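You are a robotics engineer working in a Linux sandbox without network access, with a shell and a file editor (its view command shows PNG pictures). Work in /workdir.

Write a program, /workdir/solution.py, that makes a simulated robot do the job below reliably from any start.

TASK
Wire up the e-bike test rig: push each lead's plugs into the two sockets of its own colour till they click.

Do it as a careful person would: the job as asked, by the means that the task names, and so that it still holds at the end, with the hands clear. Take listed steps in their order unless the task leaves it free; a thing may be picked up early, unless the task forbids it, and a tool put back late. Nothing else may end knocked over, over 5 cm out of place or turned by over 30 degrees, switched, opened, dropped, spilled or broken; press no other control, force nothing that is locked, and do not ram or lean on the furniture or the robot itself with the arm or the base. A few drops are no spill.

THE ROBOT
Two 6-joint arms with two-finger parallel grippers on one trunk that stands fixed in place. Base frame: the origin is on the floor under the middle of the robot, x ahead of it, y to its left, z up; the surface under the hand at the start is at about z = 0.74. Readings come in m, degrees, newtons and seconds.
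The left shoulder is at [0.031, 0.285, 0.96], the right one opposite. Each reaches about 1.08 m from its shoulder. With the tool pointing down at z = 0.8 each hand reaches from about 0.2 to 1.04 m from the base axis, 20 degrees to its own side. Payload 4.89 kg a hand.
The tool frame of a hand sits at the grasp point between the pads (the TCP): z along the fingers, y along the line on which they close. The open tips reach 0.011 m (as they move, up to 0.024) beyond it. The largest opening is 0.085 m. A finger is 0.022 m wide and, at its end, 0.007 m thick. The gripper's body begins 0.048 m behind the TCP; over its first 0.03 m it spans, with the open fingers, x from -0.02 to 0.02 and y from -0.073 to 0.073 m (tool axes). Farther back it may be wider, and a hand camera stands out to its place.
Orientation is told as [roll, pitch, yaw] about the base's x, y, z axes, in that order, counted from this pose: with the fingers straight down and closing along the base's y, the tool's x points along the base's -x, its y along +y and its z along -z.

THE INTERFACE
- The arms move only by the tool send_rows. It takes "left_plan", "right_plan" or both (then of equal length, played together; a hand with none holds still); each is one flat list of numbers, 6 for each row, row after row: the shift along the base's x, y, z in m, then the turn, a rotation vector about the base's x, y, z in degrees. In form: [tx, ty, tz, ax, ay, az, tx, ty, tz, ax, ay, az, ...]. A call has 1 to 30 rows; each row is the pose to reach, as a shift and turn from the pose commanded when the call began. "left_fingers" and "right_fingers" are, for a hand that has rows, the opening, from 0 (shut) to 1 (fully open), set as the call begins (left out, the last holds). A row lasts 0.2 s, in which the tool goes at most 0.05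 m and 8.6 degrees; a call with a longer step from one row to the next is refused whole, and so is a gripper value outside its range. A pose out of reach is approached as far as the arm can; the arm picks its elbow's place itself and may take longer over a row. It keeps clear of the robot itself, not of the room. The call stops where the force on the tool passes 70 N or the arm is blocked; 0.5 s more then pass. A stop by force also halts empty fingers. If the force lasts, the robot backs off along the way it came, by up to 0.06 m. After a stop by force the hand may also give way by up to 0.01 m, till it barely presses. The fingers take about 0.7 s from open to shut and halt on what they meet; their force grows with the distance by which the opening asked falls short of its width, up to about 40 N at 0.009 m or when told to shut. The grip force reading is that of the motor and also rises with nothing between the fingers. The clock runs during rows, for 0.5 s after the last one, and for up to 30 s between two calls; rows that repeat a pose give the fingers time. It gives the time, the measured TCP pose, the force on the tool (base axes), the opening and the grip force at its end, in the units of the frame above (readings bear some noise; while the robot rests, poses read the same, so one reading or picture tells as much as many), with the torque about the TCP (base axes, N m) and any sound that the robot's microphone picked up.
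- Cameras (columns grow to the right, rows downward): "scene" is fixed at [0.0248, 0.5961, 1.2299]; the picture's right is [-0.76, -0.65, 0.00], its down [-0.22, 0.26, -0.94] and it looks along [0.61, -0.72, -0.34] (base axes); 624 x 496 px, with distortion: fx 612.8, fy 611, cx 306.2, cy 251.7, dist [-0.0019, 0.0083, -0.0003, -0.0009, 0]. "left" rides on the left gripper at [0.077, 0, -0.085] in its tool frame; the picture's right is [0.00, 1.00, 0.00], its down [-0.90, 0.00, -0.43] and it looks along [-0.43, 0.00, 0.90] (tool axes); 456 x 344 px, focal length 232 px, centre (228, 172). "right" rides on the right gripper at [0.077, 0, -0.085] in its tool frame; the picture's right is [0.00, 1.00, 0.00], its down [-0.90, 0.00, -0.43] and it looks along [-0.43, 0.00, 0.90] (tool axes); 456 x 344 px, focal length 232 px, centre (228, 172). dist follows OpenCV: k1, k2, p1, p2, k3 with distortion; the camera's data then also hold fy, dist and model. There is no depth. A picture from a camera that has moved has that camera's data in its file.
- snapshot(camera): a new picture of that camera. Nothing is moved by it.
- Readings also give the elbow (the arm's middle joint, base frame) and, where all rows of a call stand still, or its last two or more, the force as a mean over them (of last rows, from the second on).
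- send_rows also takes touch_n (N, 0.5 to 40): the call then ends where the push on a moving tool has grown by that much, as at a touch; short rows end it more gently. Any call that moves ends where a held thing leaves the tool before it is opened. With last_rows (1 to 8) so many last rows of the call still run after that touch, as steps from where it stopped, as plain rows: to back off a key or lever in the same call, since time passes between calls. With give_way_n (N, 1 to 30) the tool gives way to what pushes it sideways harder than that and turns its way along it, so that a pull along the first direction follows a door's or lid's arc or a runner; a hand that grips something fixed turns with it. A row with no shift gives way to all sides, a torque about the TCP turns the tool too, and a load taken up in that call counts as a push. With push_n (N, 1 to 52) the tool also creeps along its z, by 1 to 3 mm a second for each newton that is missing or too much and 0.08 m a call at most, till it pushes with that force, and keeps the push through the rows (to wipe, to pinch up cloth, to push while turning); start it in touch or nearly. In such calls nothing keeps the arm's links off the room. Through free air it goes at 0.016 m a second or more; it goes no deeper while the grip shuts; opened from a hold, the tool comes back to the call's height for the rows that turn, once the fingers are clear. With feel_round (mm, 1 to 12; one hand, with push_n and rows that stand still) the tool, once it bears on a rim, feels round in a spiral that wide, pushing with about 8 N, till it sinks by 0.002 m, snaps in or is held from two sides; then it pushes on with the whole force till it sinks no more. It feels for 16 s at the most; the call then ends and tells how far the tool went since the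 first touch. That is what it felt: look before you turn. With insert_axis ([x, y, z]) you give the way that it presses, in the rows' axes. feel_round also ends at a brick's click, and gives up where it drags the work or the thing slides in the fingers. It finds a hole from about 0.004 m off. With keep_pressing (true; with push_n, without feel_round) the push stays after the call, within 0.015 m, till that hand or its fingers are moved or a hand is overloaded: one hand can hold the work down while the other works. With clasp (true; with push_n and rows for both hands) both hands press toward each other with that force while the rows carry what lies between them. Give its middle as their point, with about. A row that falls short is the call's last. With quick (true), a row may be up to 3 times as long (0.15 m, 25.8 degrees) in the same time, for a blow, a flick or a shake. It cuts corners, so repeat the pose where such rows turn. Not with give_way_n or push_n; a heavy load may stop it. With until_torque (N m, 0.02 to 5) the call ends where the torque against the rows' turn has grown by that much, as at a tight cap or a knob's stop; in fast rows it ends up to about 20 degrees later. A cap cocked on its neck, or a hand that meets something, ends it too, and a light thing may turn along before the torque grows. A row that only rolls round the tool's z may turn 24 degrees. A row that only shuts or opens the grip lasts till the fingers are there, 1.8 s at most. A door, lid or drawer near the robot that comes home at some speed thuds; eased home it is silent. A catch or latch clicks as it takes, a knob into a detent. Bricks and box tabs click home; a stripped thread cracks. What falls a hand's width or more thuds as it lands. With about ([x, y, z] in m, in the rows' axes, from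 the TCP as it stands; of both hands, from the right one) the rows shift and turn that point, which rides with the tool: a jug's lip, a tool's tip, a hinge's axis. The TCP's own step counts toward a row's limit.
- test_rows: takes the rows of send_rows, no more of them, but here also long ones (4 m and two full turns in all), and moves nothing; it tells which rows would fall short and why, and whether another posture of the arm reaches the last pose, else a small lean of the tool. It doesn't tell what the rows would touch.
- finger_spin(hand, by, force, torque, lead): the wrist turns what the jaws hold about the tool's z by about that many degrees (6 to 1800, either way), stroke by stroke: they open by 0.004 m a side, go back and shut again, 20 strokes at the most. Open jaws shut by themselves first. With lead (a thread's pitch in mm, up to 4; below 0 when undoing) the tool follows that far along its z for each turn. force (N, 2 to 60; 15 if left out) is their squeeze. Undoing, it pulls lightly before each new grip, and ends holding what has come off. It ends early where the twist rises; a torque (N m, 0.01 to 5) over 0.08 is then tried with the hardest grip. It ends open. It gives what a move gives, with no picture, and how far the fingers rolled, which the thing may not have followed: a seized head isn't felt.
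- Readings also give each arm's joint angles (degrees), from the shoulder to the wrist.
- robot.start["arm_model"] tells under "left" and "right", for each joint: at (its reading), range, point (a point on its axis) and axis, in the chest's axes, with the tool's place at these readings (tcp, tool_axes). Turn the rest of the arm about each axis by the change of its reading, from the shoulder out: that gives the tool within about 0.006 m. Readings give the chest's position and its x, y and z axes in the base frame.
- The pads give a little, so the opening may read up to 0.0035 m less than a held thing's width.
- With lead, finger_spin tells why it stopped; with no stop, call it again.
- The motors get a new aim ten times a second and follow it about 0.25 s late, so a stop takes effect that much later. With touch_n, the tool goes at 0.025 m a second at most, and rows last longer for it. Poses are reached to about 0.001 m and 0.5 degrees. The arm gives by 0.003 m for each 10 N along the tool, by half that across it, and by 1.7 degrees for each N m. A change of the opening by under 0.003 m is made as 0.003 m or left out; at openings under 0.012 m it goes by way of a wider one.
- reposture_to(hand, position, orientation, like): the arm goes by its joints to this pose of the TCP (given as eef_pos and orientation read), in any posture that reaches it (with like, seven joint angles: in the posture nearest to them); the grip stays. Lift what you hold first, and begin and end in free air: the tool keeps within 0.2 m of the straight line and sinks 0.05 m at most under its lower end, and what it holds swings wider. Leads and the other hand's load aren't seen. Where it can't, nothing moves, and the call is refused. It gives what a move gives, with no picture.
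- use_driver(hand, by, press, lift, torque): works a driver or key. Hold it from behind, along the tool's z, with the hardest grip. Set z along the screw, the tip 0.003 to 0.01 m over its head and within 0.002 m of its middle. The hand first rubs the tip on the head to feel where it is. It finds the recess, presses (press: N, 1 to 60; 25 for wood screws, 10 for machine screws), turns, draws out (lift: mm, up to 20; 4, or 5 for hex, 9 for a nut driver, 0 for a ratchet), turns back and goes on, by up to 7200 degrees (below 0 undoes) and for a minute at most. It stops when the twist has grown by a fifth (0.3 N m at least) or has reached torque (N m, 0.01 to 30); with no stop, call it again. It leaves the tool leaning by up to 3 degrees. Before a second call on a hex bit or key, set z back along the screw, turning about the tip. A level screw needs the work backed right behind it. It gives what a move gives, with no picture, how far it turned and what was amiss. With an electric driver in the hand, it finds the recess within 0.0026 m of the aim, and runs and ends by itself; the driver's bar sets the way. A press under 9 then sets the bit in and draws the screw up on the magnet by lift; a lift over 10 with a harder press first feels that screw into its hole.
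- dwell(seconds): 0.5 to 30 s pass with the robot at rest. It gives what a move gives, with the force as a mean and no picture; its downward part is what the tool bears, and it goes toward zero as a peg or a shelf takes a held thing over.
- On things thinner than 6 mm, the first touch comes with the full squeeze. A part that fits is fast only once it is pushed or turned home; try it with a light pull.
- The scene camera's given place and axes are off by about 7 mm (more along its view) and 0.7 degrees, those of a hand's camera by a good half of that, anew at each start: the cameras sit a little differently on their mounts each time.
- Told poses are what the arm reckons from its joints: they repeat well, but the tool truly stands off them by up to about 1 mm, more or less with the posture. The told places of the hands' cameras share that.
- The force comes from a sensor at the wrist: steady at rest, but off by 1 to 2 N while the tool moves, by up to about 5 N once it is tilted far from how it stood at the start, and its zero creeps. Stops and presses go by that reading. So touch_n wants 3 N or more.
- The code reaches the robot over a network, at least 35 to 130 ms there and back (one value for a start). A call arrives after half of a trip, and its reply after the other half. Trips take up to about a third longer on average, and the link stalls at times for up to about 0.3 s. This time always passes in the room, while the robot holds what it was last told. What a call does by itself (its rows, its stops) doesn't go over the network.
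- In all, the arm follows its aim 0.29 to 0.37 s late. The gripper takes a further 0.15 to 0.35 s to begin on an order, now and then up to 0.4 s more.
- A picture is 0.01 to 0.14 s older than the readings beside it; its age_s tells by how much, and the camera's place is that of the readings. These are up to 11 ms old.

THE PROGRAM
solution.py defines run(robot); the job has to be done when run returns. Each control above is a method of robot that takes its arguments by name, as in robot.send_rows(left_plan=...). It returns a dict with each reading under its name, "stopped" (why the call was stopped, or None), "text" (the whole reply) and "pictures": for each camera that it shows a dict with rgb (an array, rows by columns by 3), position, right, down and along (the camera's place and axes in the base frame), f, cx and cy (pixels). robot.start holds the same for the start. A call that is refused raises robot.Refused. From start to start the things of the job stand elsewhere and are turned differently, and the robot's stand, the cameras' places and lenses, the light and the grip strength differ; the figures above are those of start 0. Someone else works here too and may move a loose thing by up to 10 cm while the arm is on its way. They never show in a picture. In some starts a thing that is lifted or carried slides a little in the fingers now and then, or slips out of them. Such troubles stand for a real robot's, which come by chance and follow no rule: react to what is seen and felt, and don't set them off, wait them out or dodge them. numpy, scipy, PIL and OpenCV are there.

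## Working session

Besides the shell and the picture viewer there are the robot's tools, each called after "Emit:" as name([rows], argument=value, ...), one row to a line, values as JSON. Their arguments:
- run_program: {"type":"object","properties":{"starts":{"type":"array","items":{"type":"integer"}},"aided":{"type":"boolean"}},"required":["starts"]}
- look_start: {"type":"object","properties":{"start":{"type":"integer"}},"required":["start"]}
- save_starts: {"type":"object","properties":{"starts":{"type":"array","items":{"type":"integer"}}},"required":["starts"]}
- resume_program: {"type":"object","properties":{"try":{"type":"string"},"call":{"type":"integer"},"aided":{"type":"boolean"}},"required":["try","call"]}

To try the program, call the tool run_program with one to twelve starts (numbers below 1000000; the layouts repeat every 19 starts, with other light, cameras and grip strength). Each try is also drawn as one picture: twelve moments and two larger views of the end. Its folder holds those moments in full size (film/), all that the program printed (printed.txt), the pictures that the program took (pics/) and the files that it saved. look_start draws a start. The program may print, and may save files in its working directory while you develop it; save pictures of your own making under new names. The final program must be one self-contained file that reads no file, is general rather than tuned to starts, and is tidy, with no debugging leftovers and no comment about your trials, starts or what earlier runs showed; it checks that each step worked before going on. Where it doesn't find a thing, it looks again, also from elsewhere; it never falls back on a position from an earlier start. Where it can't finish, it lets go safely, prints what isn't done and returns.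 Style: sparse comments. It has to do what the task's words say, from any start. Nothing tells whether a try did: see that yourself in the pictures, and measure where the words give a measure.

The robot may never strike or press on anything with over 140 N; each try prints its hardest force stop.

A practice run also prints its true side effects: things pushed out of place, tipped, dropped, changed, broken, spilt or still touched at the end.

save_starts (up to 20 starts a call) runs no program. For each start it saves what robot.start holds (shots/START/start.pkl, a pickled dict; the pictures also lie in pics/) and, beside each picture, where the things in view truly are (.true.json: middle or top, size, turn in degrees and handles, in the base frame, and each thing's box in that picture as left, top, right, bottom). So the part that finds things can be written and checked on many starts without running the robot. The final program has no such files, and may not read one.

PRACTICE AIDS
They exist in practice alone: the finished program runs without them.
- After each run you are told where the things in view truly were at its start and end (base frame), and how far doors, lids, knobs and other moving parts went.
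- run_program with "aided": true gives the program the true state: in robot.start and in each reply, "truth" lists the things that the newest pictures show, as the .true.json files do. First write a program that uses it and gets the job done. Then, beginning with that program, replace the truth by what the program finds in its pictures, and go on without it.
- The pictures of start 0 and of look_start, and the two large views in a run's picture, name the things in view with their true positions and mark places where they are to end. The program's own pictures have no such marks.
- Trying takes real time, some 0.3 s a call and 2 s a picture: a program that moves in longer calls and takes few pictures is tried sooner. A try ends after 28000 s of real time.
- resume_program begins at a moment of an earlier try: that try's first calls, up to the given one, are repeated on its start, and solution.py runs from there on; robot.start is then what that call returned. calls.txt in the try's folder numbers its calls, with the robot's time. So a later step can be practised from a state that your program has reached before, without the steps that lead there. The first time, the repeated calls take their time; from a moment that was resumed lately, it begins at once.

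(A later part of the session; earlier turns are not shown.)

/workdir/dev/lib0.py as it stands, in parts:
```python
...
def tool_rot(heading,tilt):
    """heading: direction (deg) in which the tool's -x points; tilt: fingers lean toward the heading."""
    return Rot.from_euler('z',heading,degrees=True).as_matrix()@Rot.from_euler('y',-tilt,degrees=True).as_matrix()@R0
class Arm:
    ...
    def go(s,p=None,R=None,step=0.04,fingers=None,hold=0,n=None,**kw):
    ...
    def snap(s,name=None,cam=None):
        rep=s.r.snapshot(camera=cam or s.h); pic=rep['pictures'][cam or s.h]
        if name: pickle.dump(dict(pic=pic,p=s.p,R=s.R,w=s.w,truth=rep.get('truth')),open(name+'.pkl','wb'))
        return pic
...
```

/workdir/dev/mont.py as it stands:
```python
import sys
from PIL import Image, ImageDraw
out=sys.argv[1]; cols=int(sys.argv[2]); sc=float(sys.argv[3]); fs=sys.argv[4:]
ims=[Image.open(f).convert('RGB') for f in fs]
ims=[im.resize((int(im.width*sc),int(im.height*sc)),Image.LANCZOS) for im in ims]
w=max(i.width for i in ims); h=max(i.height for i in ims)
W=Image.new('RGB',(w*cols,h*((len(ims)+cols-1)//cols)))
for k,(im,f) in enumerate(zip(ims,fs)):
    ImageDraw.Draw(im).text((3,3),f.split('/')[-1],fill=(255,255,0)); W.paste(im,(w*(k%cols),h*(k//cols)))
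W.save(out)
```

View /workdir/view/a.png

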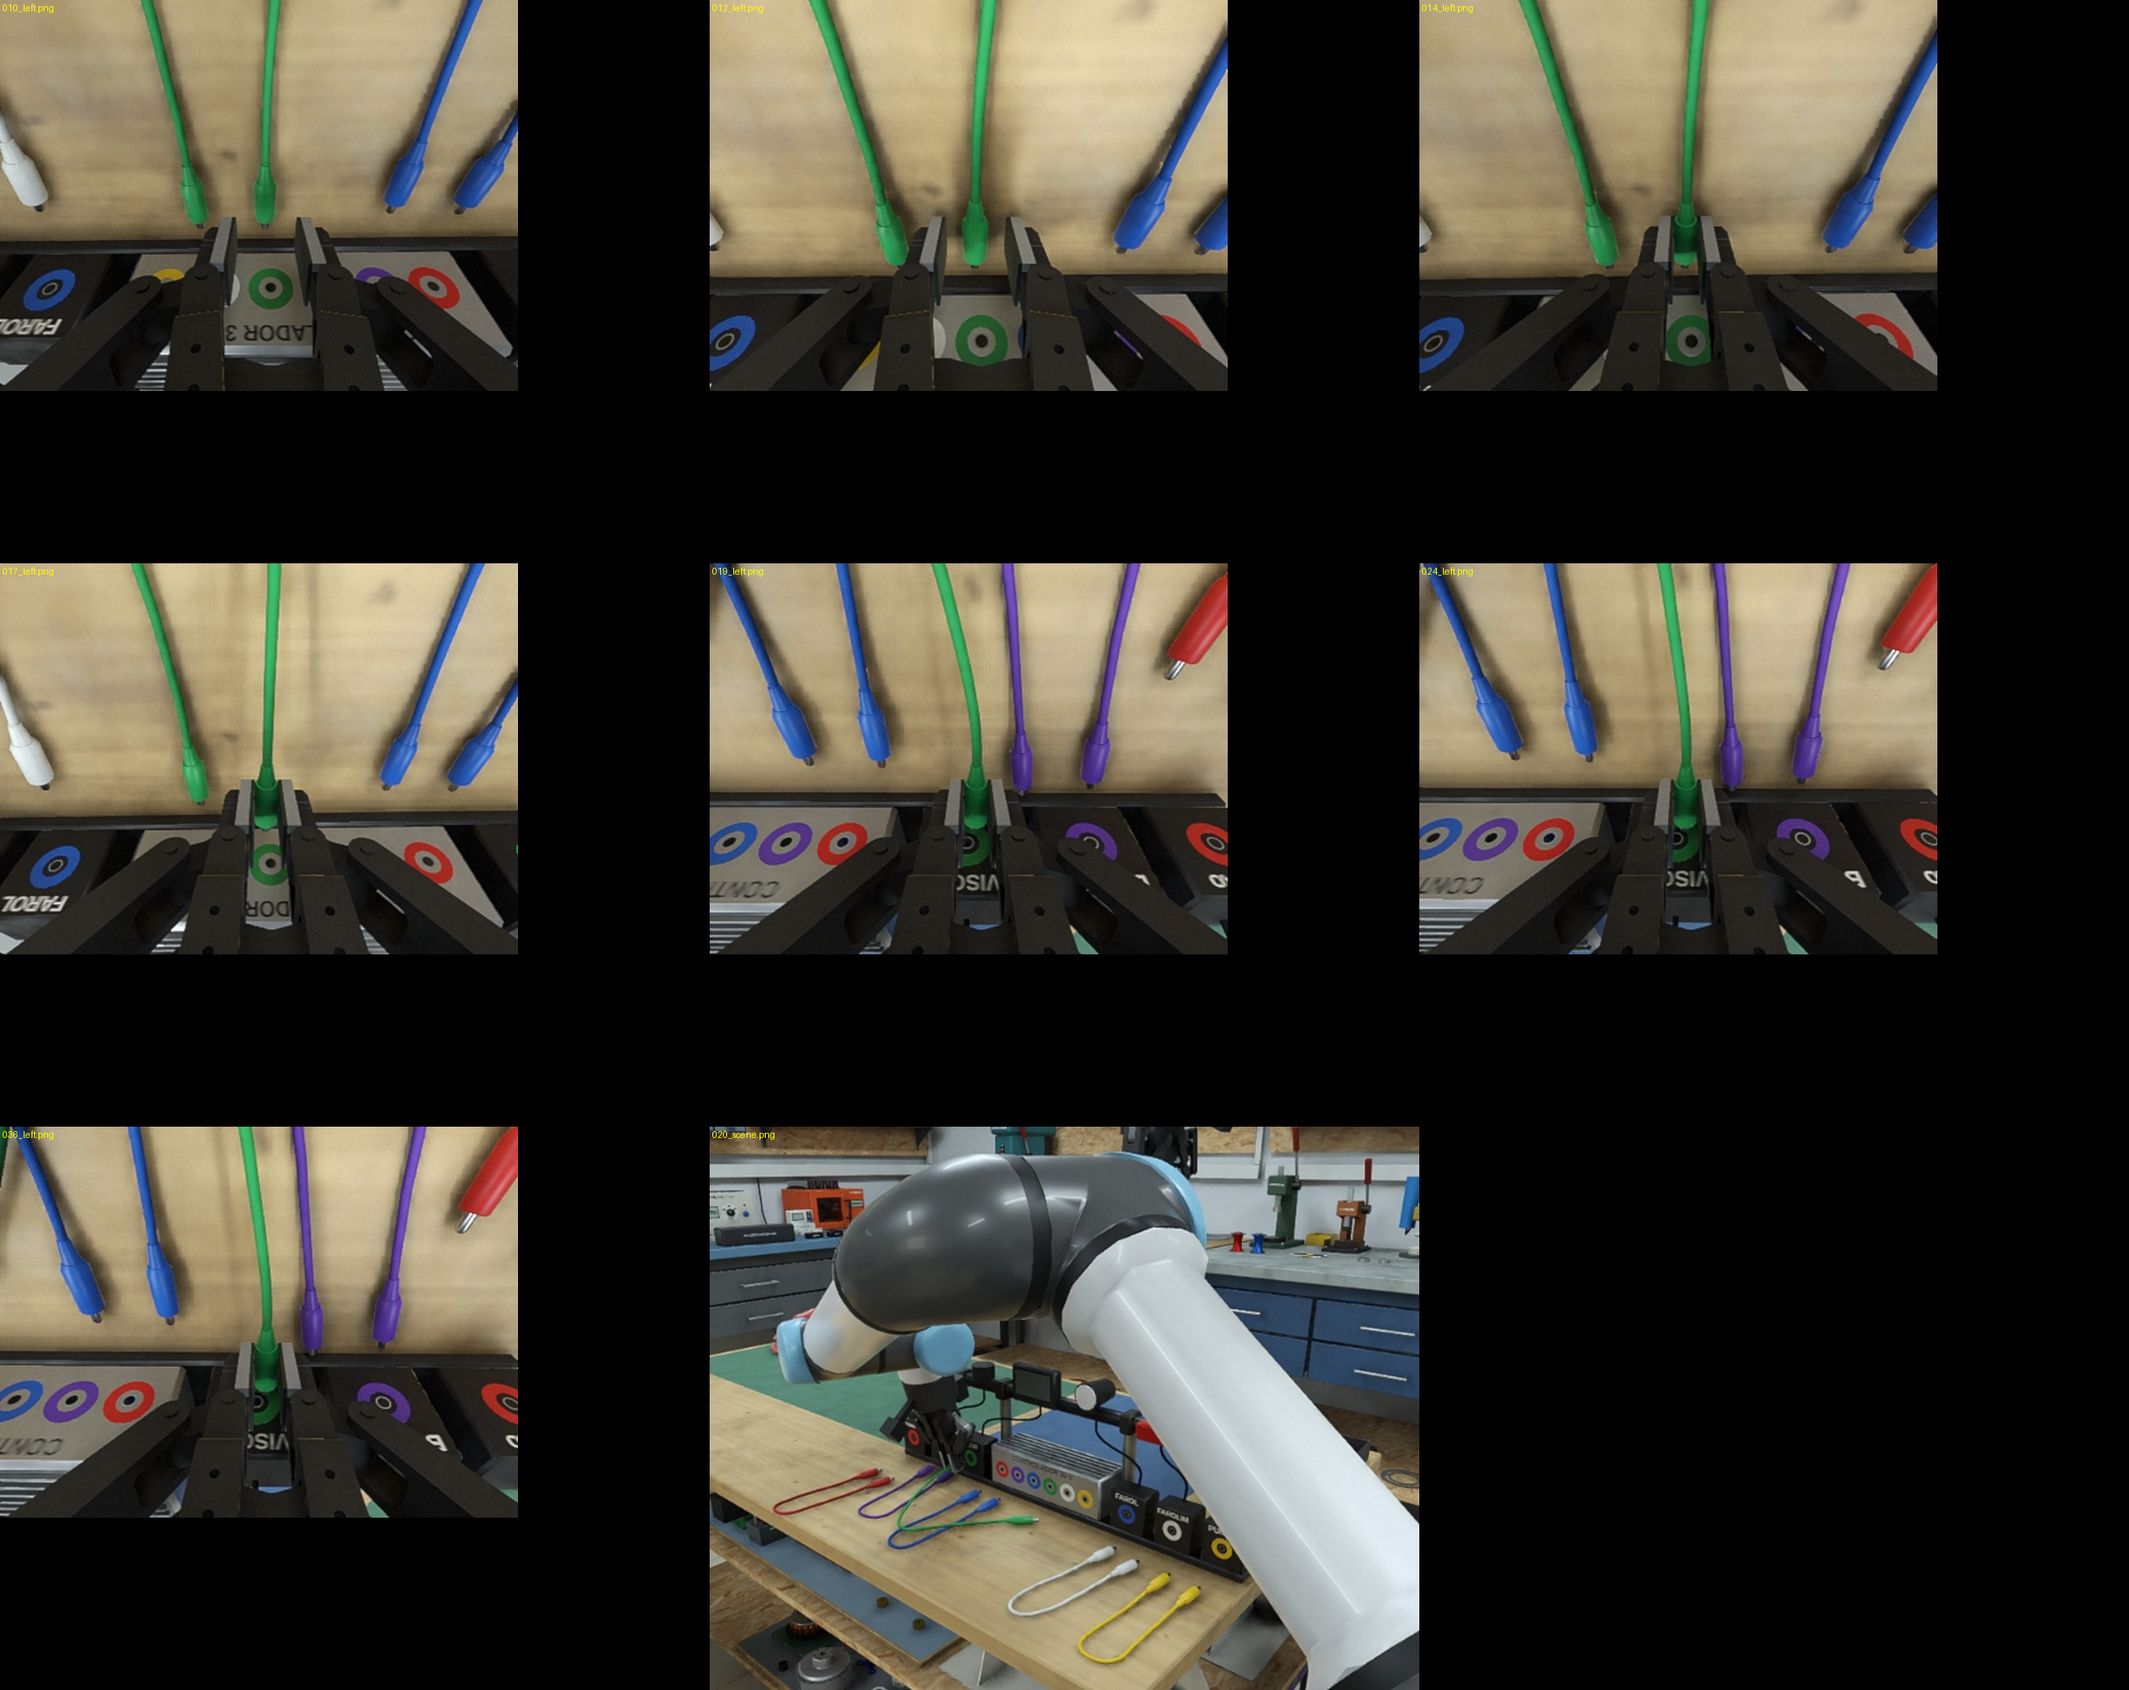

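```bash
cd /workdir/dev && cat > p_base.py <<'EOF'
import itertools

import cv2
import numpy as np
from scipy import ndimage
from scipy.optimize import least_squares
from scipy.spatial.transform import Rotation

UP = np.array([0.0, 0.0, 1.0])
COLOURS = ["red", "purple", "blue", "green", "white", "yellow"]
HUES = {"red": (358, 14), "purple": (268, 22), "blue": (216, 18), "green": (135, 35), "yellow": (51, 9)}

# Places along the rig's face, from the controller's middle: (on the controller, on the part's own box).
SOCKETS = {"red": (0.080, 0.288), "purple": (0.048, 0.218), "blue": (0.016, -0.148),
           "green": (-0.016, 0.148), "white": (-0.048, -0.218), "yellow": (-0.080, -0.288)}
BENCH_Z = 0.74
SOCKET_HEIGHT = 0.034
RING_OUTER, RING_INNER = 0.0135, 0.0072


def unit(angle):
    return np.array([np.cos(angle), np.sin(angle), 0.0])


def wrap(angle):
    return (angle + np.pi) % (2 * np.pi) - np.pi


class View:
    """A picture with its camera; mount is a correction (shift, turn) in the camera's own axes."""

    def __init__(self, picture, mount=np.zeros(6)):
        self.picture = picture
        self.rgb = np.asarray(picture["rgb"])
        told = np.column_stack([picture["right"], picture["down"], picture["along"]])
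        self.position = np.asarray(picture["position"]) + told @ mount[:3]
        self.axes = told @ Rotation.from_rotvec(mount[3:]).as_matrix()
        self.focal = np.array([picture["f"], picture.get("fy", picture["f"])])
        self.centre = np.array([picture["cx"], picture["cy"]]) - 0.5
        self.dist = picture.get("dist")

    def project(self, points):
        local = (points - self.position) @ self.axes
        xy = local[..., :2] / np.maximum(local[..., 2:], 1e-3)
        if self.dist is not None:
            k1, k2, p1, p2, k3 = self.dist
            x, y = xy[..., 0], xy[..., 1]
            r2 = np.minimum(x * x + y * y, 2.0)
            gain = 1 + r2 * (k1 + r2 * (k2 + r2 * k3))
            xy = np.stack([x * gain + 2 * p1 * x * y + p2 * (r2 + 2 * x * x),
                           y * gain + 2 * p2 * x * y + p1 * (r2 + 2 * y * y)], -1)
        return xy * self.focal + self.centre

    def sample(self, image, points):
        return sample(image, self.project(points))


def sample(image, pixels):
    grid = np.clip(pixels, -9, 9999).astype(np.float32)
    shape = grid.shape[:-1]
    grid = grid.reshape(-1, shape[-1], 2)
    values = cv2.remap(image, grid[..., 0], grid[..., 1], cv2.INTER_LINEAR)
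    return values.reshape(shape + image.shape[2:])


class Rig:
    """The rig's frame: s along the sockets' face, d out of it, h above the bench."""

    def __init__(self, x, y, yaw, bench=BENCH_Z):
        self.yaw, self.bench = yaw, bench
        self.origin = np.array([x, y, bench])
        self.axes = np.array([unit(yaw), unit(yaw + np.pi / 2), UP])
        self.inward = yaw - np.pi / 2

    def at(self, s, d, h):
        return self.origin + np.stack(np.broadcast_arrays(s, d, h), -1) @ self.axes

    def local(self, points):
        return (points - self.origin) @ self.axes.T


def hue_maps(rgb):
    hue, saturation, value = cv2.split(cv2.cvtColor(rgb.astype(np.float32) / 255, cv2.COLOR_RGB2HSV))
    maps = {}
    for colour, (middle, spread) in HUES.items():
        off = (hue - middle + 180) % 360 - 180
        floor = 0.5 if colour == "yellow" else 0.2
        maps[colour] = (np.exp(-0.5 * (off / spread) ** 2) * np.clip((saturation - floor) / 0.2, 0, 1)
                        * np.clip((value - 0.08) / 0.1, 0, 1)).astype(np.float32)
    return maps


def search_rig(view):
    """The rig's pose that lays its row of coloured rings best over the picture, and how well it fits."""
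    maps = hue_maps(view.rgb)
    step = 0.004
    xs, ys = np.arange(0.0, 1.3, step), np.arange(-0.7, 0.7, step)
    grid = np.stack(np.broadcast_arrays(xs[None], ys[:, None], BENCH_Z + SOCKET_HEIGHT), -1)
    best = (0.0, None)
    for sector in np.radians(np.arange(-45, 106, 30)):
        on = [0.0103 * (np.cos(a) * unit(sector) + np.sin(a) * UP) for a in np.arange(8) * np.pi / 4]
        off = [0.019 * UP, -0.019 * UP, 0 * UP]
        pixels = [view.project(grid + offset) for offset in on + off]
        rings = {}
        for colour, image in maps.items():
            values = np.array([sample(image, p) for p in pixels])
            ring = np.clip(values[:8].mean(0) - values[8:].mean(0), 0, 1)
            rings[colour] = cv2.GaussianBlur(cv2.dilate(ring, np.ones((3, 3))), (0, 0), 0.8)
        for yaw in sector + np.radians(np.arange(-15, 15, 0.75)):
            total = 0
            for colour, ring in rings.items():
                for s in SOCKETS[colour]:
                    shift = np.column_stack([np.eye(2), -s * unit(yaw)[:2] / step])
                    total = total + cv2.warpAffine(ring, shift, ring.shape[::-1])
            row, column = np.unravel_index(total.argmax(), total.shape)
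            if total[row, column] / 10 > best[0]:
                best = (total[row, column] / 10, Rig(xs[column], ys[row], yaw))
    return best
EOF
cat > t_rig.py <<'EOF'
from p_base import *
import pickle,time
ims=[]
for i in range(19):
    d=pickle.load(open(f'../shots/{i}/start.pkl','rb')); o=[]
    for c in ('scene','left','right'):
        v=View(d['pictures'][c]); t=time.time(); sc,rig=search_rig(v)
        o.append(f"{c} {sc:.2f} {rig.origin[:2].round(3)} {np.degrees(rig.yaw):6.1f}" if rig else 'none')
    print(i,' | '.join(o),round(time.time()-t,2))
EOF
python3 t_rig.py
```

```text
0 scene 0.84 [ 0.656 -0.108]    1.5 | left 0.38 [ 0.628 -0.096]   -0.7 | right 0.10 [ 0.816 -0.092]   60.0 2.17
1 scene 0.80 [ 0.576 -0.044]   -0.7 | left 0.23 [ 0.596 -0.06 ]    0.0 | right 0.08 [ 0.76  -0.124]  114.8 2.0
2 scene 0.88 [ 0.576 -0.056]    1.5 | left 0.44 [ 0.58 -0.06]   -0.7 | right 0.08 [ 0.556 -0.184]   36.0 2.04
3 scene 0.84 [0.676 0.032]   42.8 | left 0.44 [0.7   0.044]   44.2 | right 0.10 [0.656 0.092]   52.5 2.2
4 scene 0.66 [ 0.612 -0.076]    0.0 | left 0.33 [ 0.584 -0.056]    0.0 | right 0.10 [ 0.668 -0.024]   87.8 2.1
5 scene 0.86 [ 0.584 -0.068]    1.5 | left 0.31 [ 0.576 -0.06 ]   -0.7 | right 0.11 [ 0.816 -0.232]   90.0 2.08
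6 scene 0.67 [ 0.716 -0.036]   44.2 | left 0.32 [ 0.704 -0.032]   45.0 | right 0.09 [ 1.124 -0.248]   45.0 2.19
7 scene 0.85 [0.736 0.004]   44.2 | left 0.44 [0.74  0.012]   45.0 | right 0.10 [0.716 0.1  ]   42.0 1.08
8 scene 0.73 [ 0.652 -0.064]    0.0 | left 0.52 [ 0.644 -0.008]    0.0 | right 0.07 [0.652 0.068]   45.0 1.05
9 scene 0.71 [ 0.756 -0.076]   45.0 | left 0.33 [ 0.736 -0.064]   45.0 | right 0.07 [0.856 0.444]   27.7 0.95
10 scene 0.73 [ 0.624 -0.024]    0.0 | left 0.59 [ 0.636 -0.004]   -0.7 | right 0.08 [0.708 0.008]   64.5 1.06
11 scene 0.88 [ 0.6  -0.06]    1.5 | left 0.54 [ 0.584 -0.06 ]    0.0 | right 0.09 [ 0.772 -0.192]  102.8 1.05
12 scene 0.78 [0.728 0.016]   43.5 | left 0.54 [0.744 0.012]   45.0 | right 0.09 [ 1.176 -0.168]   98.3 0.95
13 scene 0.80 [ 0.684 -0.044]    0.0 | left 0.57 [ 0.688 -0.06 ]    0.0 | right 0.10 [ 0.904 -0.264]   87.0 1.04
14 scene 0.79 [ 0.636 -0.028]    0.7 | left 0.63 [ 0.632 -0.012]    0.0 | right 0.09 [ 0.808 -0.14 ]  108.8 1.16
15 scene 0.70 [ 0.636 -0.176]    1.5 | left 0.50 [ 0.632 -0.112]   -0.7 | right 0.09 [ 0.58  -0.008]   -0.7 1.08
16 scene 0.73 [ 0.572 -0.064]    0.0 | left 0.47 [ 0.576 -0.056]   -0.7 | right 0.09 [0.704 0.144]   64.5 1.1
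17 scene 0.76 [ 0.58  -0.052]    0.0 | left 0.61 [ 0.584 -0.06 ]    0.0 | right 0.09 [ 0.648 -0.02 ]   87.0 1.06
18 scene 0.76 [ 0.744 -0.068]   44.2 | left 0.53 [ 0.74 -0.06]   44.2 | right 0.09 [0.82  0.028]  119.3 1.08
```

```bash
cd /workdir/dev && cat > e3.py <<'EOF'
def run(robot):
    A=Arm(robot); B=Arm(robot,'right')
    sc,rig=search_rig(View(robot.start['pictures']['scene']))
    B.go([0.42,-0.60,1.20])
    def camgo(s,d,h,tilt,turn=0):
        R=tool_rot(np.degrees(rig.inward)+turn,tilt); p=rig.at(s,d,h)-R@np.array([0.077,0,-0.085])
        rep=A.go(p,R,hold=1); print(np.round((A.p-p)*1000,1),rep['stopped'],rep['left_joint angles'])
    camgo(0,0.30,0.34,20)
    sc,rig=search_rig(View(A.snap('c0'))); print(sc,rig.origin,rig.yaw)
    pickle.dump((rig.origin,rig.yaw),open('rig.pkl','wb'))
    camgo(0.15,0.19,0.28,0); A.snap('t0')
    camgo(-0.15,0.19,0.28,0); A.snap('t1')
    camgo(-0.22,0.19,0.12,45); A.snap('c1')
    camgo(-0.10,0.16,0.12,45,35); A.snap('c2')
    camgo(0,0.15,0.17,20); A.snap('c3')
    camgo(0.10,0.16,0.12,45,-35); A.snap('c4')
    camgo(0.22,0.19,0.12,45); A.snap('c5')
    camgo(0.0,0.20,0.08,65); A.snap('c6')
EOF
cat p_base.py lib0.py e3.py > ../solution.py
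```

```text
(no output)
```

Emit:
run_program(starts=[0,4,6,9,12,16], aided=true)

```text
start 0: the program ran to its end; ended at 26 s after 19 calls; force stops 0; side effects: none; picture: runs/005_start0/film.png
truly, at the start (base frame, m): red lead middle [0.914, 0.092, 0.743]; red plug middle [0.918, -0.005, 0.746], turned 169.0 degrees; red plug middle [0.876, 0.002, 0.746], turned 169.0 degrees; purple lead middle [0.818, 0.021, 0.743]; purple plug middle [0.854, -0.07, 0.746], turned -171.0 degrees; purple plug middle [0.812, -0.076, 0.746], turned -171.0 degrees; green lead middle [0.592, 0.032, 0.743]; green plug middle [0.611, -0.063, 0.746], turned 179.0 degrees; green plug middle [0.569, -0.062, 0.746], turned 179.0 degrees; blue lead middle [0.713, 0.044, 0.743]; blue plug middle [0.731, -0.052, 0.746], turned 178.0 degrees; blue plug middle [0.689, -0.051, 0.746], turned 178.0 degrees; white lead middle [0.475, 0.051, 0.743]; white plug middle [0.477, -0.046, 0.746], turned 169.0 degrees; white plug middle [0.436, -0.038, 0.746], turned 169.0 degrees; yellow lead middle [0.37, 0.059, 0.743]
truly, at the end (base frame, m): red lead middle [0.914, 0.092, 0.743]; purple plug middle [0.812, -0.076, 0.746], turned -171.0 degrees; green lead middle [0.592, 0.032, 0.743]; green plug middle [0.611, -0.063, 0.746], turned 179.0 degrees; green plug middle [0.569, -0.062, 0.746], turned 179.0 degrees; blue lead middle [0.713, 0.044, 0.743]; blue plug middle [0.731, -0.052, 0.746], turned 178.0 degrees; blue plug middle [0.689, -0.051, 0.746], turned 178.0 degrees; white lead middle [0.475, 0.051, 0.743]; white plug middle [0.477, -0.046, 0.746], turned 169.0 degrees; white plug middle [0.436, -0.038, 0.746], turned 169.0 degrees; yellow lead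 middle [0.37, 0.059, 0.743]; yellow plug middle [0.386, -0.036, 0.746], turned 177.0 degrees; yellow plug middle [0.344, -0.034, 0.746], turned 177.0 degrees; battery leaflet middle [0.57, -0.105, 0.561], turned 0.0 degrees
[ 0.1 -0.4  0. ] None [10.7, 20.5, 0.0, 86.1, 111.1, 70.6, -76.9]
0.80839 [ 0.636 -0.104  0.74 ] 0.0
[ 0.3 -0.3 -0.1] None [20.3, 51.9, 0.0, 44.8, 96.7, 90.0, -69.7]
[-0.3  0.3 -0.1] None [30.9, 18.0, 0.0, 100.5, 118.7, 90.0, -59.1]
[-0.2 -0.4  0.4] None [20.7, 23.9, 0.0, 131.3, 174.7, 48.6, -61.7]
[-0.2  0.1  0.1] None [21.4, 36.8, 0.0, 113.0, 189.5, 66.9, -25.2]
[ 0.  -0.2 -0.6] None [23.2, 38.4, 0.0, 86.4, 132.8, 71.5, -65.5]
[-0.2  0.4  0.3] None [14.2, 49.2, 0.0, 67.9, 97.3, 48.5, -118.5]
[-0.8  0.1 -0. ] None [10.1, 61.4, 0.0, 51.9, 123.1, 45.9, -76.2]
[-0.1 -0.4  0.5] None [7.9, 44.6, 0.0, 103.9, 165.2, 26.3, -71.5]

start 4: the program ran to its end; ended at 26 s after 19 calls; force stops 0; side effects: none; picture: runs/005_start4/film.png
truly, at the start (base frame, m): red lead middle [0.827, 0.069, 0.743]; red plug middle [0.889, -0.006, 0.746], turned -153.0 degrees; red plug middle [0.852, -0.025, 0.746], turned -153.0 degrees; purple lead middle [0.704, 0.175, 0.743]; purple plug middle [0.741, 0.082, 0.746], turned -172.0 degrees; purple plug middle [0.683, 0.079, 0.747], turned -179.0 degrees; green lead middle [0.465, 0.1, 0.743]; green plug middle [0.521, 0.021, 0.746], turned -157.0 degrees; green plug middle [0.482, 0.004, 0.746], turned -157.0 degrees; blue lead middle [0.688, 0.071, 0.743]; blue plug middle [0.659, -0.022, 0.746], turned 150.0 degrees; blue plug middle [0.623, -0.001, 0.746], turned 150.0 degrees; white lead middle [0.387, 0.14, 0.743]; white plug middle [0.43, 0.053, 0.746], turned -166.0 degrees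; white plug middle [0.39, 0.043, 0.746], turned -166.0 degrees; yellow lead middle [0.295, 0.139, 0.743]
truly, at the end (base frame, m): red lead middle [0.827, 0.069, 0.743]; green lead middle [0.465, 0.1, 0.743]; green plug middle [0.521, 0.021, 0.746], turned -157.0 degrees; green plug middle [0.482, 0.004, 0.746], turned -157.0 degrees; blue lead middle [0.688, 0.071, 0.743]; blue plug middle [0.659, -0.022, 0.746], turned 150.0 degrees; blue plug middle [0.623, -0.001, 0.746], turned 150.0 degrees; white lead middle [0.387, 0.14, 0.743]; white plug middle [0.43, 0.053, 0.746], turned -166.0 degrees; white plug middle [0.39, 0.043, 0.746], turned -166.0 degrees; yellow lead middle [0.295, 0.139, 0.743]; yellow plug middle [0.328, 0.047, 0.746], turned -173.0 degrees; yellow plug middle [0.286, 0.042, 0.746], turned -173.0 degrees; battery leaflet middle [0.52, -0.055, 0.561], turned 0.0 degrees
[ 0.1 -0.2  0.2] None [8.2, 14.3, 0.0, 94.0, 111.2, 70.2, -81.3]
0.59534466 [ 0.58 -0.06  0.74] 0.0
[ 0.3 -0.2 -0.5] None [18.6, 40.4, 0.0, 65.5, 105.9, 89.9, -71.4]
[ 0.2  0.5 -0.2] None [29.8, 9.1, 0.0, 112.1, 121.3, 89.9, -60.2]
[-0.1  0.1 -0.1] None [17.3, 17.4, 0.0, 142.9, 177.1, 47.6, -66.2]
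[-0.5  0.1 -0.2] None [18.8, 31.5, 0.0, 125.3, 195.7, 65.3, -27.3]
[-0.4  0.   0.1] None [21.6, 30.4, 0.0, 100.2, 138.1, 71.6, -67.3]
[ 0.  -0.3  0.3] None [11.8, 40.8, 0.0, 83.3, 102.5, 49.4, -121.3]
[-0.2 -0.1 -0.2] None [7.5, 51.9, 0.0, 70.5, 129.7, 45.3, -79.5]
[ 0.   0.4 -0.4] None [4.0, 38.0, 0.0, 116.3, 162.8, 25.5, -80.8]

start 6: the program ran to its end; ended at 26 s after 19 calls; force stops 0; side effects: none; picture: runs/005_start6/film.png
truly, at the start (base frame, m): red lead middle [0.806, 0.309, 0.743]; red plug middle [0.864, 0.231, 0.746], turned -156.0 degrees; red plug middle [0.825, 0.214, 0.746], turned -156.0 degrees; purple lead middle [0.704, 0.201, 0.743]; purple plug middle [0.797, 0.171, 0.746], turned -121.0 degrees; purple plug middle [0.775, 0.135, 0.746], turned -121.0 degrees; green lead middle [0.555, 0.076, 0.743]; green plug middle [0.638, 0.026, 0.746], turned -133.0 degrees; green plug middle [0.61, -0.005, 0.746], turned -133.0 degrees; blue lead middle [0.627, 0.175, 0.743]; blue plug middle [0.711, 0.126, 0.746], turned -132.0 degrees; blue plug middle [0.683, 0.095, 0.746], turned -132.0 degrees; white lead middle [0.428, -0.023, 0.746]; white plug middle [0.527, -0.021, 0.747], turned -102.0 degrees; white plug middle [0.513, -0.072, 0.747], turned -106.0 degrees; yellow lead middle [0.464, -0.066, 0.743]
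truly, at the end (base frame, m): red lead middle [0.806, 0.309, 0.743]; red plug middle [0.864, 0.231, 0.746], turned -156.0 degrees; red plug middle [0.825, 0.214, 0.746], turned -156.0 degrees; purple lead middle [0.704, 0.201, 0.743]; purple plug middle [0.797, 0.171, 0.746], turned -121.0 degrees; purple plug middle [0.775, 0.135, 0.746], turned -121.0 degrees; green plug middle [0.638, 0.026, 0.746], turned -133.0 degrees; green plug middle [0.61, -0.005, 0.746], turned -133.0 degrees; blue lead middle [0.627, 0.175, 0.743]; blue plug middle [0.711, 0.126, 0.746], turned -132.0 degrees; blue plug middle [0.683, 0.095, 0.746], turned -132.0 degrees; white lead middle [0.428, -0.023, 0.746]; white plug middle [0.513, -0.072, 0.747], turned -106.0 degrees; yellow lead middle [0.464, -0.066, 0.743]; yellow plug middle [0.504, -0.154, 0.746], turned -168.0 degrees; yellow plug middle [0.462, -0.164, 0.746], turned -169.0 degrees
[ 0.3  0.4 -0.1] None [14.2, 7.3, 0.0, 106.4, 130.8, 79.7, -29.8]
0.44997206 [ 0.7   -0.024  0.74 ] 0.7984881327874057
[0.1 0.5 0.1] None [10.3, 33.2, 0.0, 77.5, 110.6, 90.0, -33.9]
[ 0.  -0.   0.1] None [34.4, 26.0, 0.0, 88.9, 114.8, 90.0, -9.8]
[-0.3  0.   0.3] None [39.7, 36.8, 0.0, 114.7, 196.2, 87.0, -3.2]
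[0.1 0.7 0.4] None [30.7, 38.7, 0.0, 109.6, 191.3, 104.6, 15.5]
[-0.2  0.1  0.7] None [20.9, 34.9, 0.0, 95.8, 149.2, 82.2, -22.0]
[0.1 0.1 0.1] None [6.8, 37.4, 0.0, 102.9, 157.6, 47.6, -65.8]
[-0.4  0.5 -0.4] None [-1.9, 42.3, 0.0, 99.2, 176.3, 59.2, -36.5]
[-0.3  0.3  0.3] None [12.3, 47.2, 0.0, 118.6, 227.0, 61.3, -14.8]

start 9: the program ran to its end; ended at 26 s after 19 calls; force stops 0; side effects: none; picture: runs/005_start9/film.png
truly, at the start (base frame, m): red lead middle [0.791, 0.226, 0.743]; red plug middle [0.88, 0.187, 0.746], turned -126.0 degrees; red plug middle [0.855, 0.153, 0.746], turned -126.0 degrees; purple lead middle [0.713, 0.201, 0.743]; purple plug middle [0.773, 0.125, 0.746], turned -154.0 degrees; purple plug middle [0.735, 0.107, 0.746], turned -154.0 degrees; green lead middle [0.555, 0.023, 0.743]; green plug middle [0.636, -0.031, 0.746], turned -136.0 degrees; green plug middle [0.606, -0.06, 0.746], turned -136.0 degrees; blue lead middle [0.632, 0.101, 0.743]; blue plug middle [0.697, 0.029, 0.746], turned -150.0 degrees; blue plug middle [0.661, 0.009, 0.746], turned -150.0 degrees; white lead middle [0.51, -0.05, 0.743]; white plug middle [0.574, -0.123, 0.746], turned -151.0 degrees; white plug middle [0.538, -0.143, 0.746], turned -151.0 degrees; yellow lead middle [0.345, -0.05, 0.741]
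truly, at the end (base frame, m): red lead middle [0.791, 0.226, 0.743]; red plug middle [0.88, 0.187, 0.746], turned -126.0 degrees; red plug middle [0.855, 0.153, 0.746], turned -126.0 degrees; purple lead middle [0.713, 0.201, 0.743]; green lead middle [0.555, 0.023, 0.743]; green plug middle [0.636, -0.031, 0.746], turned -136.0 degrees; green plug middle [0.606, -0.06, 0.746], turned -136.0 degrees; blue plug middle [0.697, 0.029, 0.746], turned -150.0 degrees; blue plug middle [0.661, 0.009, 0.746], turned -150.0 degrees; white lead middle [0.51, -0.05, 0.743]; white plug middle [0.574, -0.123, 0.746], turned -151.0 degrees; white plug middle [0.538, -0.143, 0.746], turned -151.0 degrees; yellow lead middle [0.345, -0.05, 0.741]; yellow plug middle [0.44, -0.067, 0.746], turned -113.0 degrees; yellow plug middle [0.424, -0.106, 0.746], turned -113.0 degrees; battery leaflet middle [0.69, -0.096, 0.561], turned 45.0 degrees
[-0.5  0.1 -0.2] None [17.4, 14.3, 0.0, 98.0, 130.2, 80.8, -26.1]
0.5029122 [ 0.736 -0.052  0.74 ] 0.7853981633974483
[-0.5  0.5  0. ] None [11.9, 39.3, 0.0, 67.3, 106.8, 89.9, -33.2]
[-0.8  0.2  0. ] None [34.5, 31.3, 0.0, 80.8, 112.3, 90.1, -10.7]
[-0.2  0.1  0.1] None [39.1, 39.9, 0.0, 107.6, 192.3, 85.9, -4.1]
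[0.3 0.3 0.1] None [31.0, 42.4, 0.0, 101.6, 187.0, 104.5, 15.3]
[-0.1  0.5  0.7] None [21.9, 39.8, 0.0, 86.9, 145.5, 82.3, -21.7]
[0.4 0.3 0.5] None [8.8, 41.9, 0.0, 94.1, 154.1, 47.8, -64.1]
[0.7 0.4 0.1] None [0.7, 46.6, 0.0, 90.0, 172.1, 60.4, -34.4]
[0.4 0.5 0.4] None [14.0, 49.2, 0.0, 110.6, 221.1, 62.2, -14.5]

start 12: the program ran to its end; ended at 26 s after 19 calls; force stops 0; side effects: none; picture: runs/005_start12/film.png
truly, at the start (base frame, m): red lead middle [0.803, 0.312, 0.743]; red plug middle [0.889, 0.267, 0.746], turned -130.0 degrees; red plug middle [0.862, 0.235, 0.746], turned -130.0 degrees; purple lead middle [0.67, 0.283, 0.744]; purple plug middle [0.753, 0.235, 0.746], turned -133.0 degrees; purple plug middle [0.727, 0.204, 0.747], turned -133.0 degrees; green lead middle [0.535, 0.067, 0.743]; green plug middle [0.632, 0.062, 0.746], turned -106.0 degrees; green plug middle [0.62, 0.021, 0.746], turned -106.0 degrees; blue lead middle [0.717, 0.195, 0.743]; blue plug middle [0.794, 0.135, 0.746], turned -141.0 degrees; blue plug middle [0.761, 0.108, 0.746], turned -140.0 degrees; white lead middle [0.484, -0.02, 0.743]; white plug middle [0.573, -0.059, 0.746], turned -126.0 degrees; white plug middle [0.548, -0.093, 0.746], turned -126.0 degrees; yellow lead middle [0.371, -0.018, 0.743]
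truly, at the end (base frame, m): red lead middle [0.803, 0.312, 0.743]; red plug middle [0.889, 0.267, 0.746], turned -130.0 degrees; red plug middle [0.862, 0.235, 0.746], turned -130.0 degrees; purple lead middle [0.67, 0.283, 0.744]; purple plug middle [0.753, 0.235, 0.746], turned -133.0 degrees; purple plug middle [0.727, 0.204, 0.747], turned -133.0 degrees; green lead middle [0.535, 0.067, 0.743]; green plug middle [0.632, 0.062, 0.746], turned -106.0 degrees; green plug middle [0.62, 0.021, 0.746], turned -106.0 degrees; blue lead middle [0.717, 0.195, 0.743]; blue plug middle [0.794, 0.135, 0.746], turned -141.0 degrees; blue plug middle [0.761, 0.108, 0.746], turned -140.0 degrees; white lead middle [0.484, -0.02, 0.743]; white plug middle [0.573, -0.059, 0.746], turned -126.0 degrees; white plug middle [0.548, -0.093, 0.746], turned -126.0 degrees; yellow lead middle [0.371, -0.018, 0.743]
[-0.5 -0.2 -0.5] None [7.8, 5.6, 0.0, 108.0, 129.4, 77.7, -36.8]
0.686388 [0.74  0.012 0.74 ] 0.7984881327874057
[-0.1  0.3 -0.7] None [7.0, 36.6, 0.0, 72.1, 108.8, 89.9, -37.3]
[-0.3 -0.2  0. ] None [29.7, 26.4, 0.0, 88.3, 114.9, 90.0, -14.5]
[-0.4 -0.2 -0.2] None [33.7, 36.6, 0.0, 115.3, 196.5, 82.5, -7.6]
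[-0.2 -0.3 -0.2] None [25.6, 39.6, 0.0, 108.3, 192.0, 101.4, 11.8]
[-0.  -0.7 -0.1] None [16.8, 36.6, 0.0, 92.6, 147.1, 81.0, -26.0]
[ 0.2  0.3 -0.2] None [3.2, 39.3, 0.0, 97.8, 150.5, 46.5, -70.8]
[-0.4  0.2 -0.2] None [-4.9, 45.0, 0.0, 92.9, 171.1, 57.6, -39.4]
[0.1 0.4 0.2] None [7.0, 47.9, 0.0, 115.5, 223.0, 56.7, -17.6]

start 16: the program ran to its end; ended at 26 s after 19 calls; force stops 0; side effects: none; picture: runs/005_start16/film.png
truly, at the start (base frame, m): red lead middle [0.892, 0.106, 0.743]; red plug middle [0.881, 0.009, 0.746], turned 161.0 degrees; red plug middle [0.842, 0.023, 0.746], turned 161.0 degrees; purple lead middle [0.727, 0.178, 0.743]; purple plug middle [0.752, 0.084, 0.746], turned -177.0 degrees; purple plug middle [0.71, 0.082, 0.746], turned -177.0 degrees; green lead middle [0.535, 0.12, 0.743]; green plug middle [0.528, 0.023, 0.746], turned 164.0 degrees; green plug middle [0.488, 0.035, 0.746], turned 164.0 degrees; blue lead middle [0.649, 0.119, 0.743]; blue plug middle [0.647, 0.021, 0.746], turned 166.0 degrees; blue plug middle [0.606, 0.031, 0.746], turned 166.0 degrees; white lead middle [0.453, 0.164, 0.743]; white plug middle [0.44, 0.068, 0.746], turned 159.0 degrees; white plug middle [0.4, 0.083, 0.746], turned 159.0 degrees; yellow lead middle [0.332, 0.108, 0.743]
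truly, at the end (base frame, m): red lead middle [0.892, 0.106, 0.743]; red plug middle [0.881, 0.009, 0.746], turned 161.0 degrees; red plug middle [0.842, 0.023, 0.746], turned 161.0 degrees; purple lead middle [0.727, 0.178, 0.743]; purple plug middle [0.752, 0.084, 0.746], turned -177.0 degrees; purple plug middle [0.71, 0.082, 0.746], turned -177.0 degrees; green lead middle [0.535, 0.12, 0.743]; green plug middle [0.528, 0.023, 0.746], turned 164.0 degrees; green plug middle [0.488, 0.035, 0.746], turned 164.0 degrees; blue lead middle [0.649, 0.119, 0.743]; blue plug middle [0.647, 0.021, 0.746], turned 166.0 degrees; blue plug middle [0.606, 0.031, 0.746], turned 166.0 degrees; white lead middle [0.453, 0.164, 0.743]; white plug middle [0.4, 0.083, 0.746], turned 159.0 degrees; yellow lead middle [0.332, 0.108, 0.743]; battery leaflet middle [0.52, -0.055, 0.561], turned 0.0 degrees
[ 0.2 -0.1  0. ] None [7.5, 8.8, 0.0, 100.7, 112.0, 70.1, -82.0]
0.65104306 [ 0.584 -0.056  0.74 ] 0.0
[-0.2  0.2 -0.4] None [18.2, 40.6, 0.0, 65.0, 105.5, 90.0, -71.8]
[-0.2  0.1 -0.1] None [29.3, 9.2, 0.0, 111.8, 121.0, 90.0, -60.8]
[ 0.2 -0.5  0.1] None [16.6, 17.1, 0.0, 142.7, 175.8, 47.4, -67.2]
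[-0.   0.2  0.2] None [18.2, 31.4, 0.0, 125.1, 195.2, 64.9, -27.9]
[-0.1 -0.2 -0.3] None [21.1, 30.5, 0.0, 100.0, 138.0, 71.5, -67.9]
[0.  0.3 0.1] None [11.4, 40.9, 0.0, 83.1, 102.2, 49.5, -121.6]
[-0.4  0.2 -0.1] None [7.3, 52.1, 0.0, 70.1, 129.3, 45.6, -79.8]
[-0.5  0.5  0.3] None [3.5, 37.9, 0.0, 116.0, 161.4, 25.2, -81.7]
```

```bash
cd /workdir; F=""; for s in 4 6 9 12 16; do L=($(ls runs/005_start$s/pics/*_left.png)); F="$F ${L[2]} ${L[3]} ${L[5]} ${L[6]}"; done; python3 dev/mont.py view/a.png 4 1 $F
```

```text
(no output)
```

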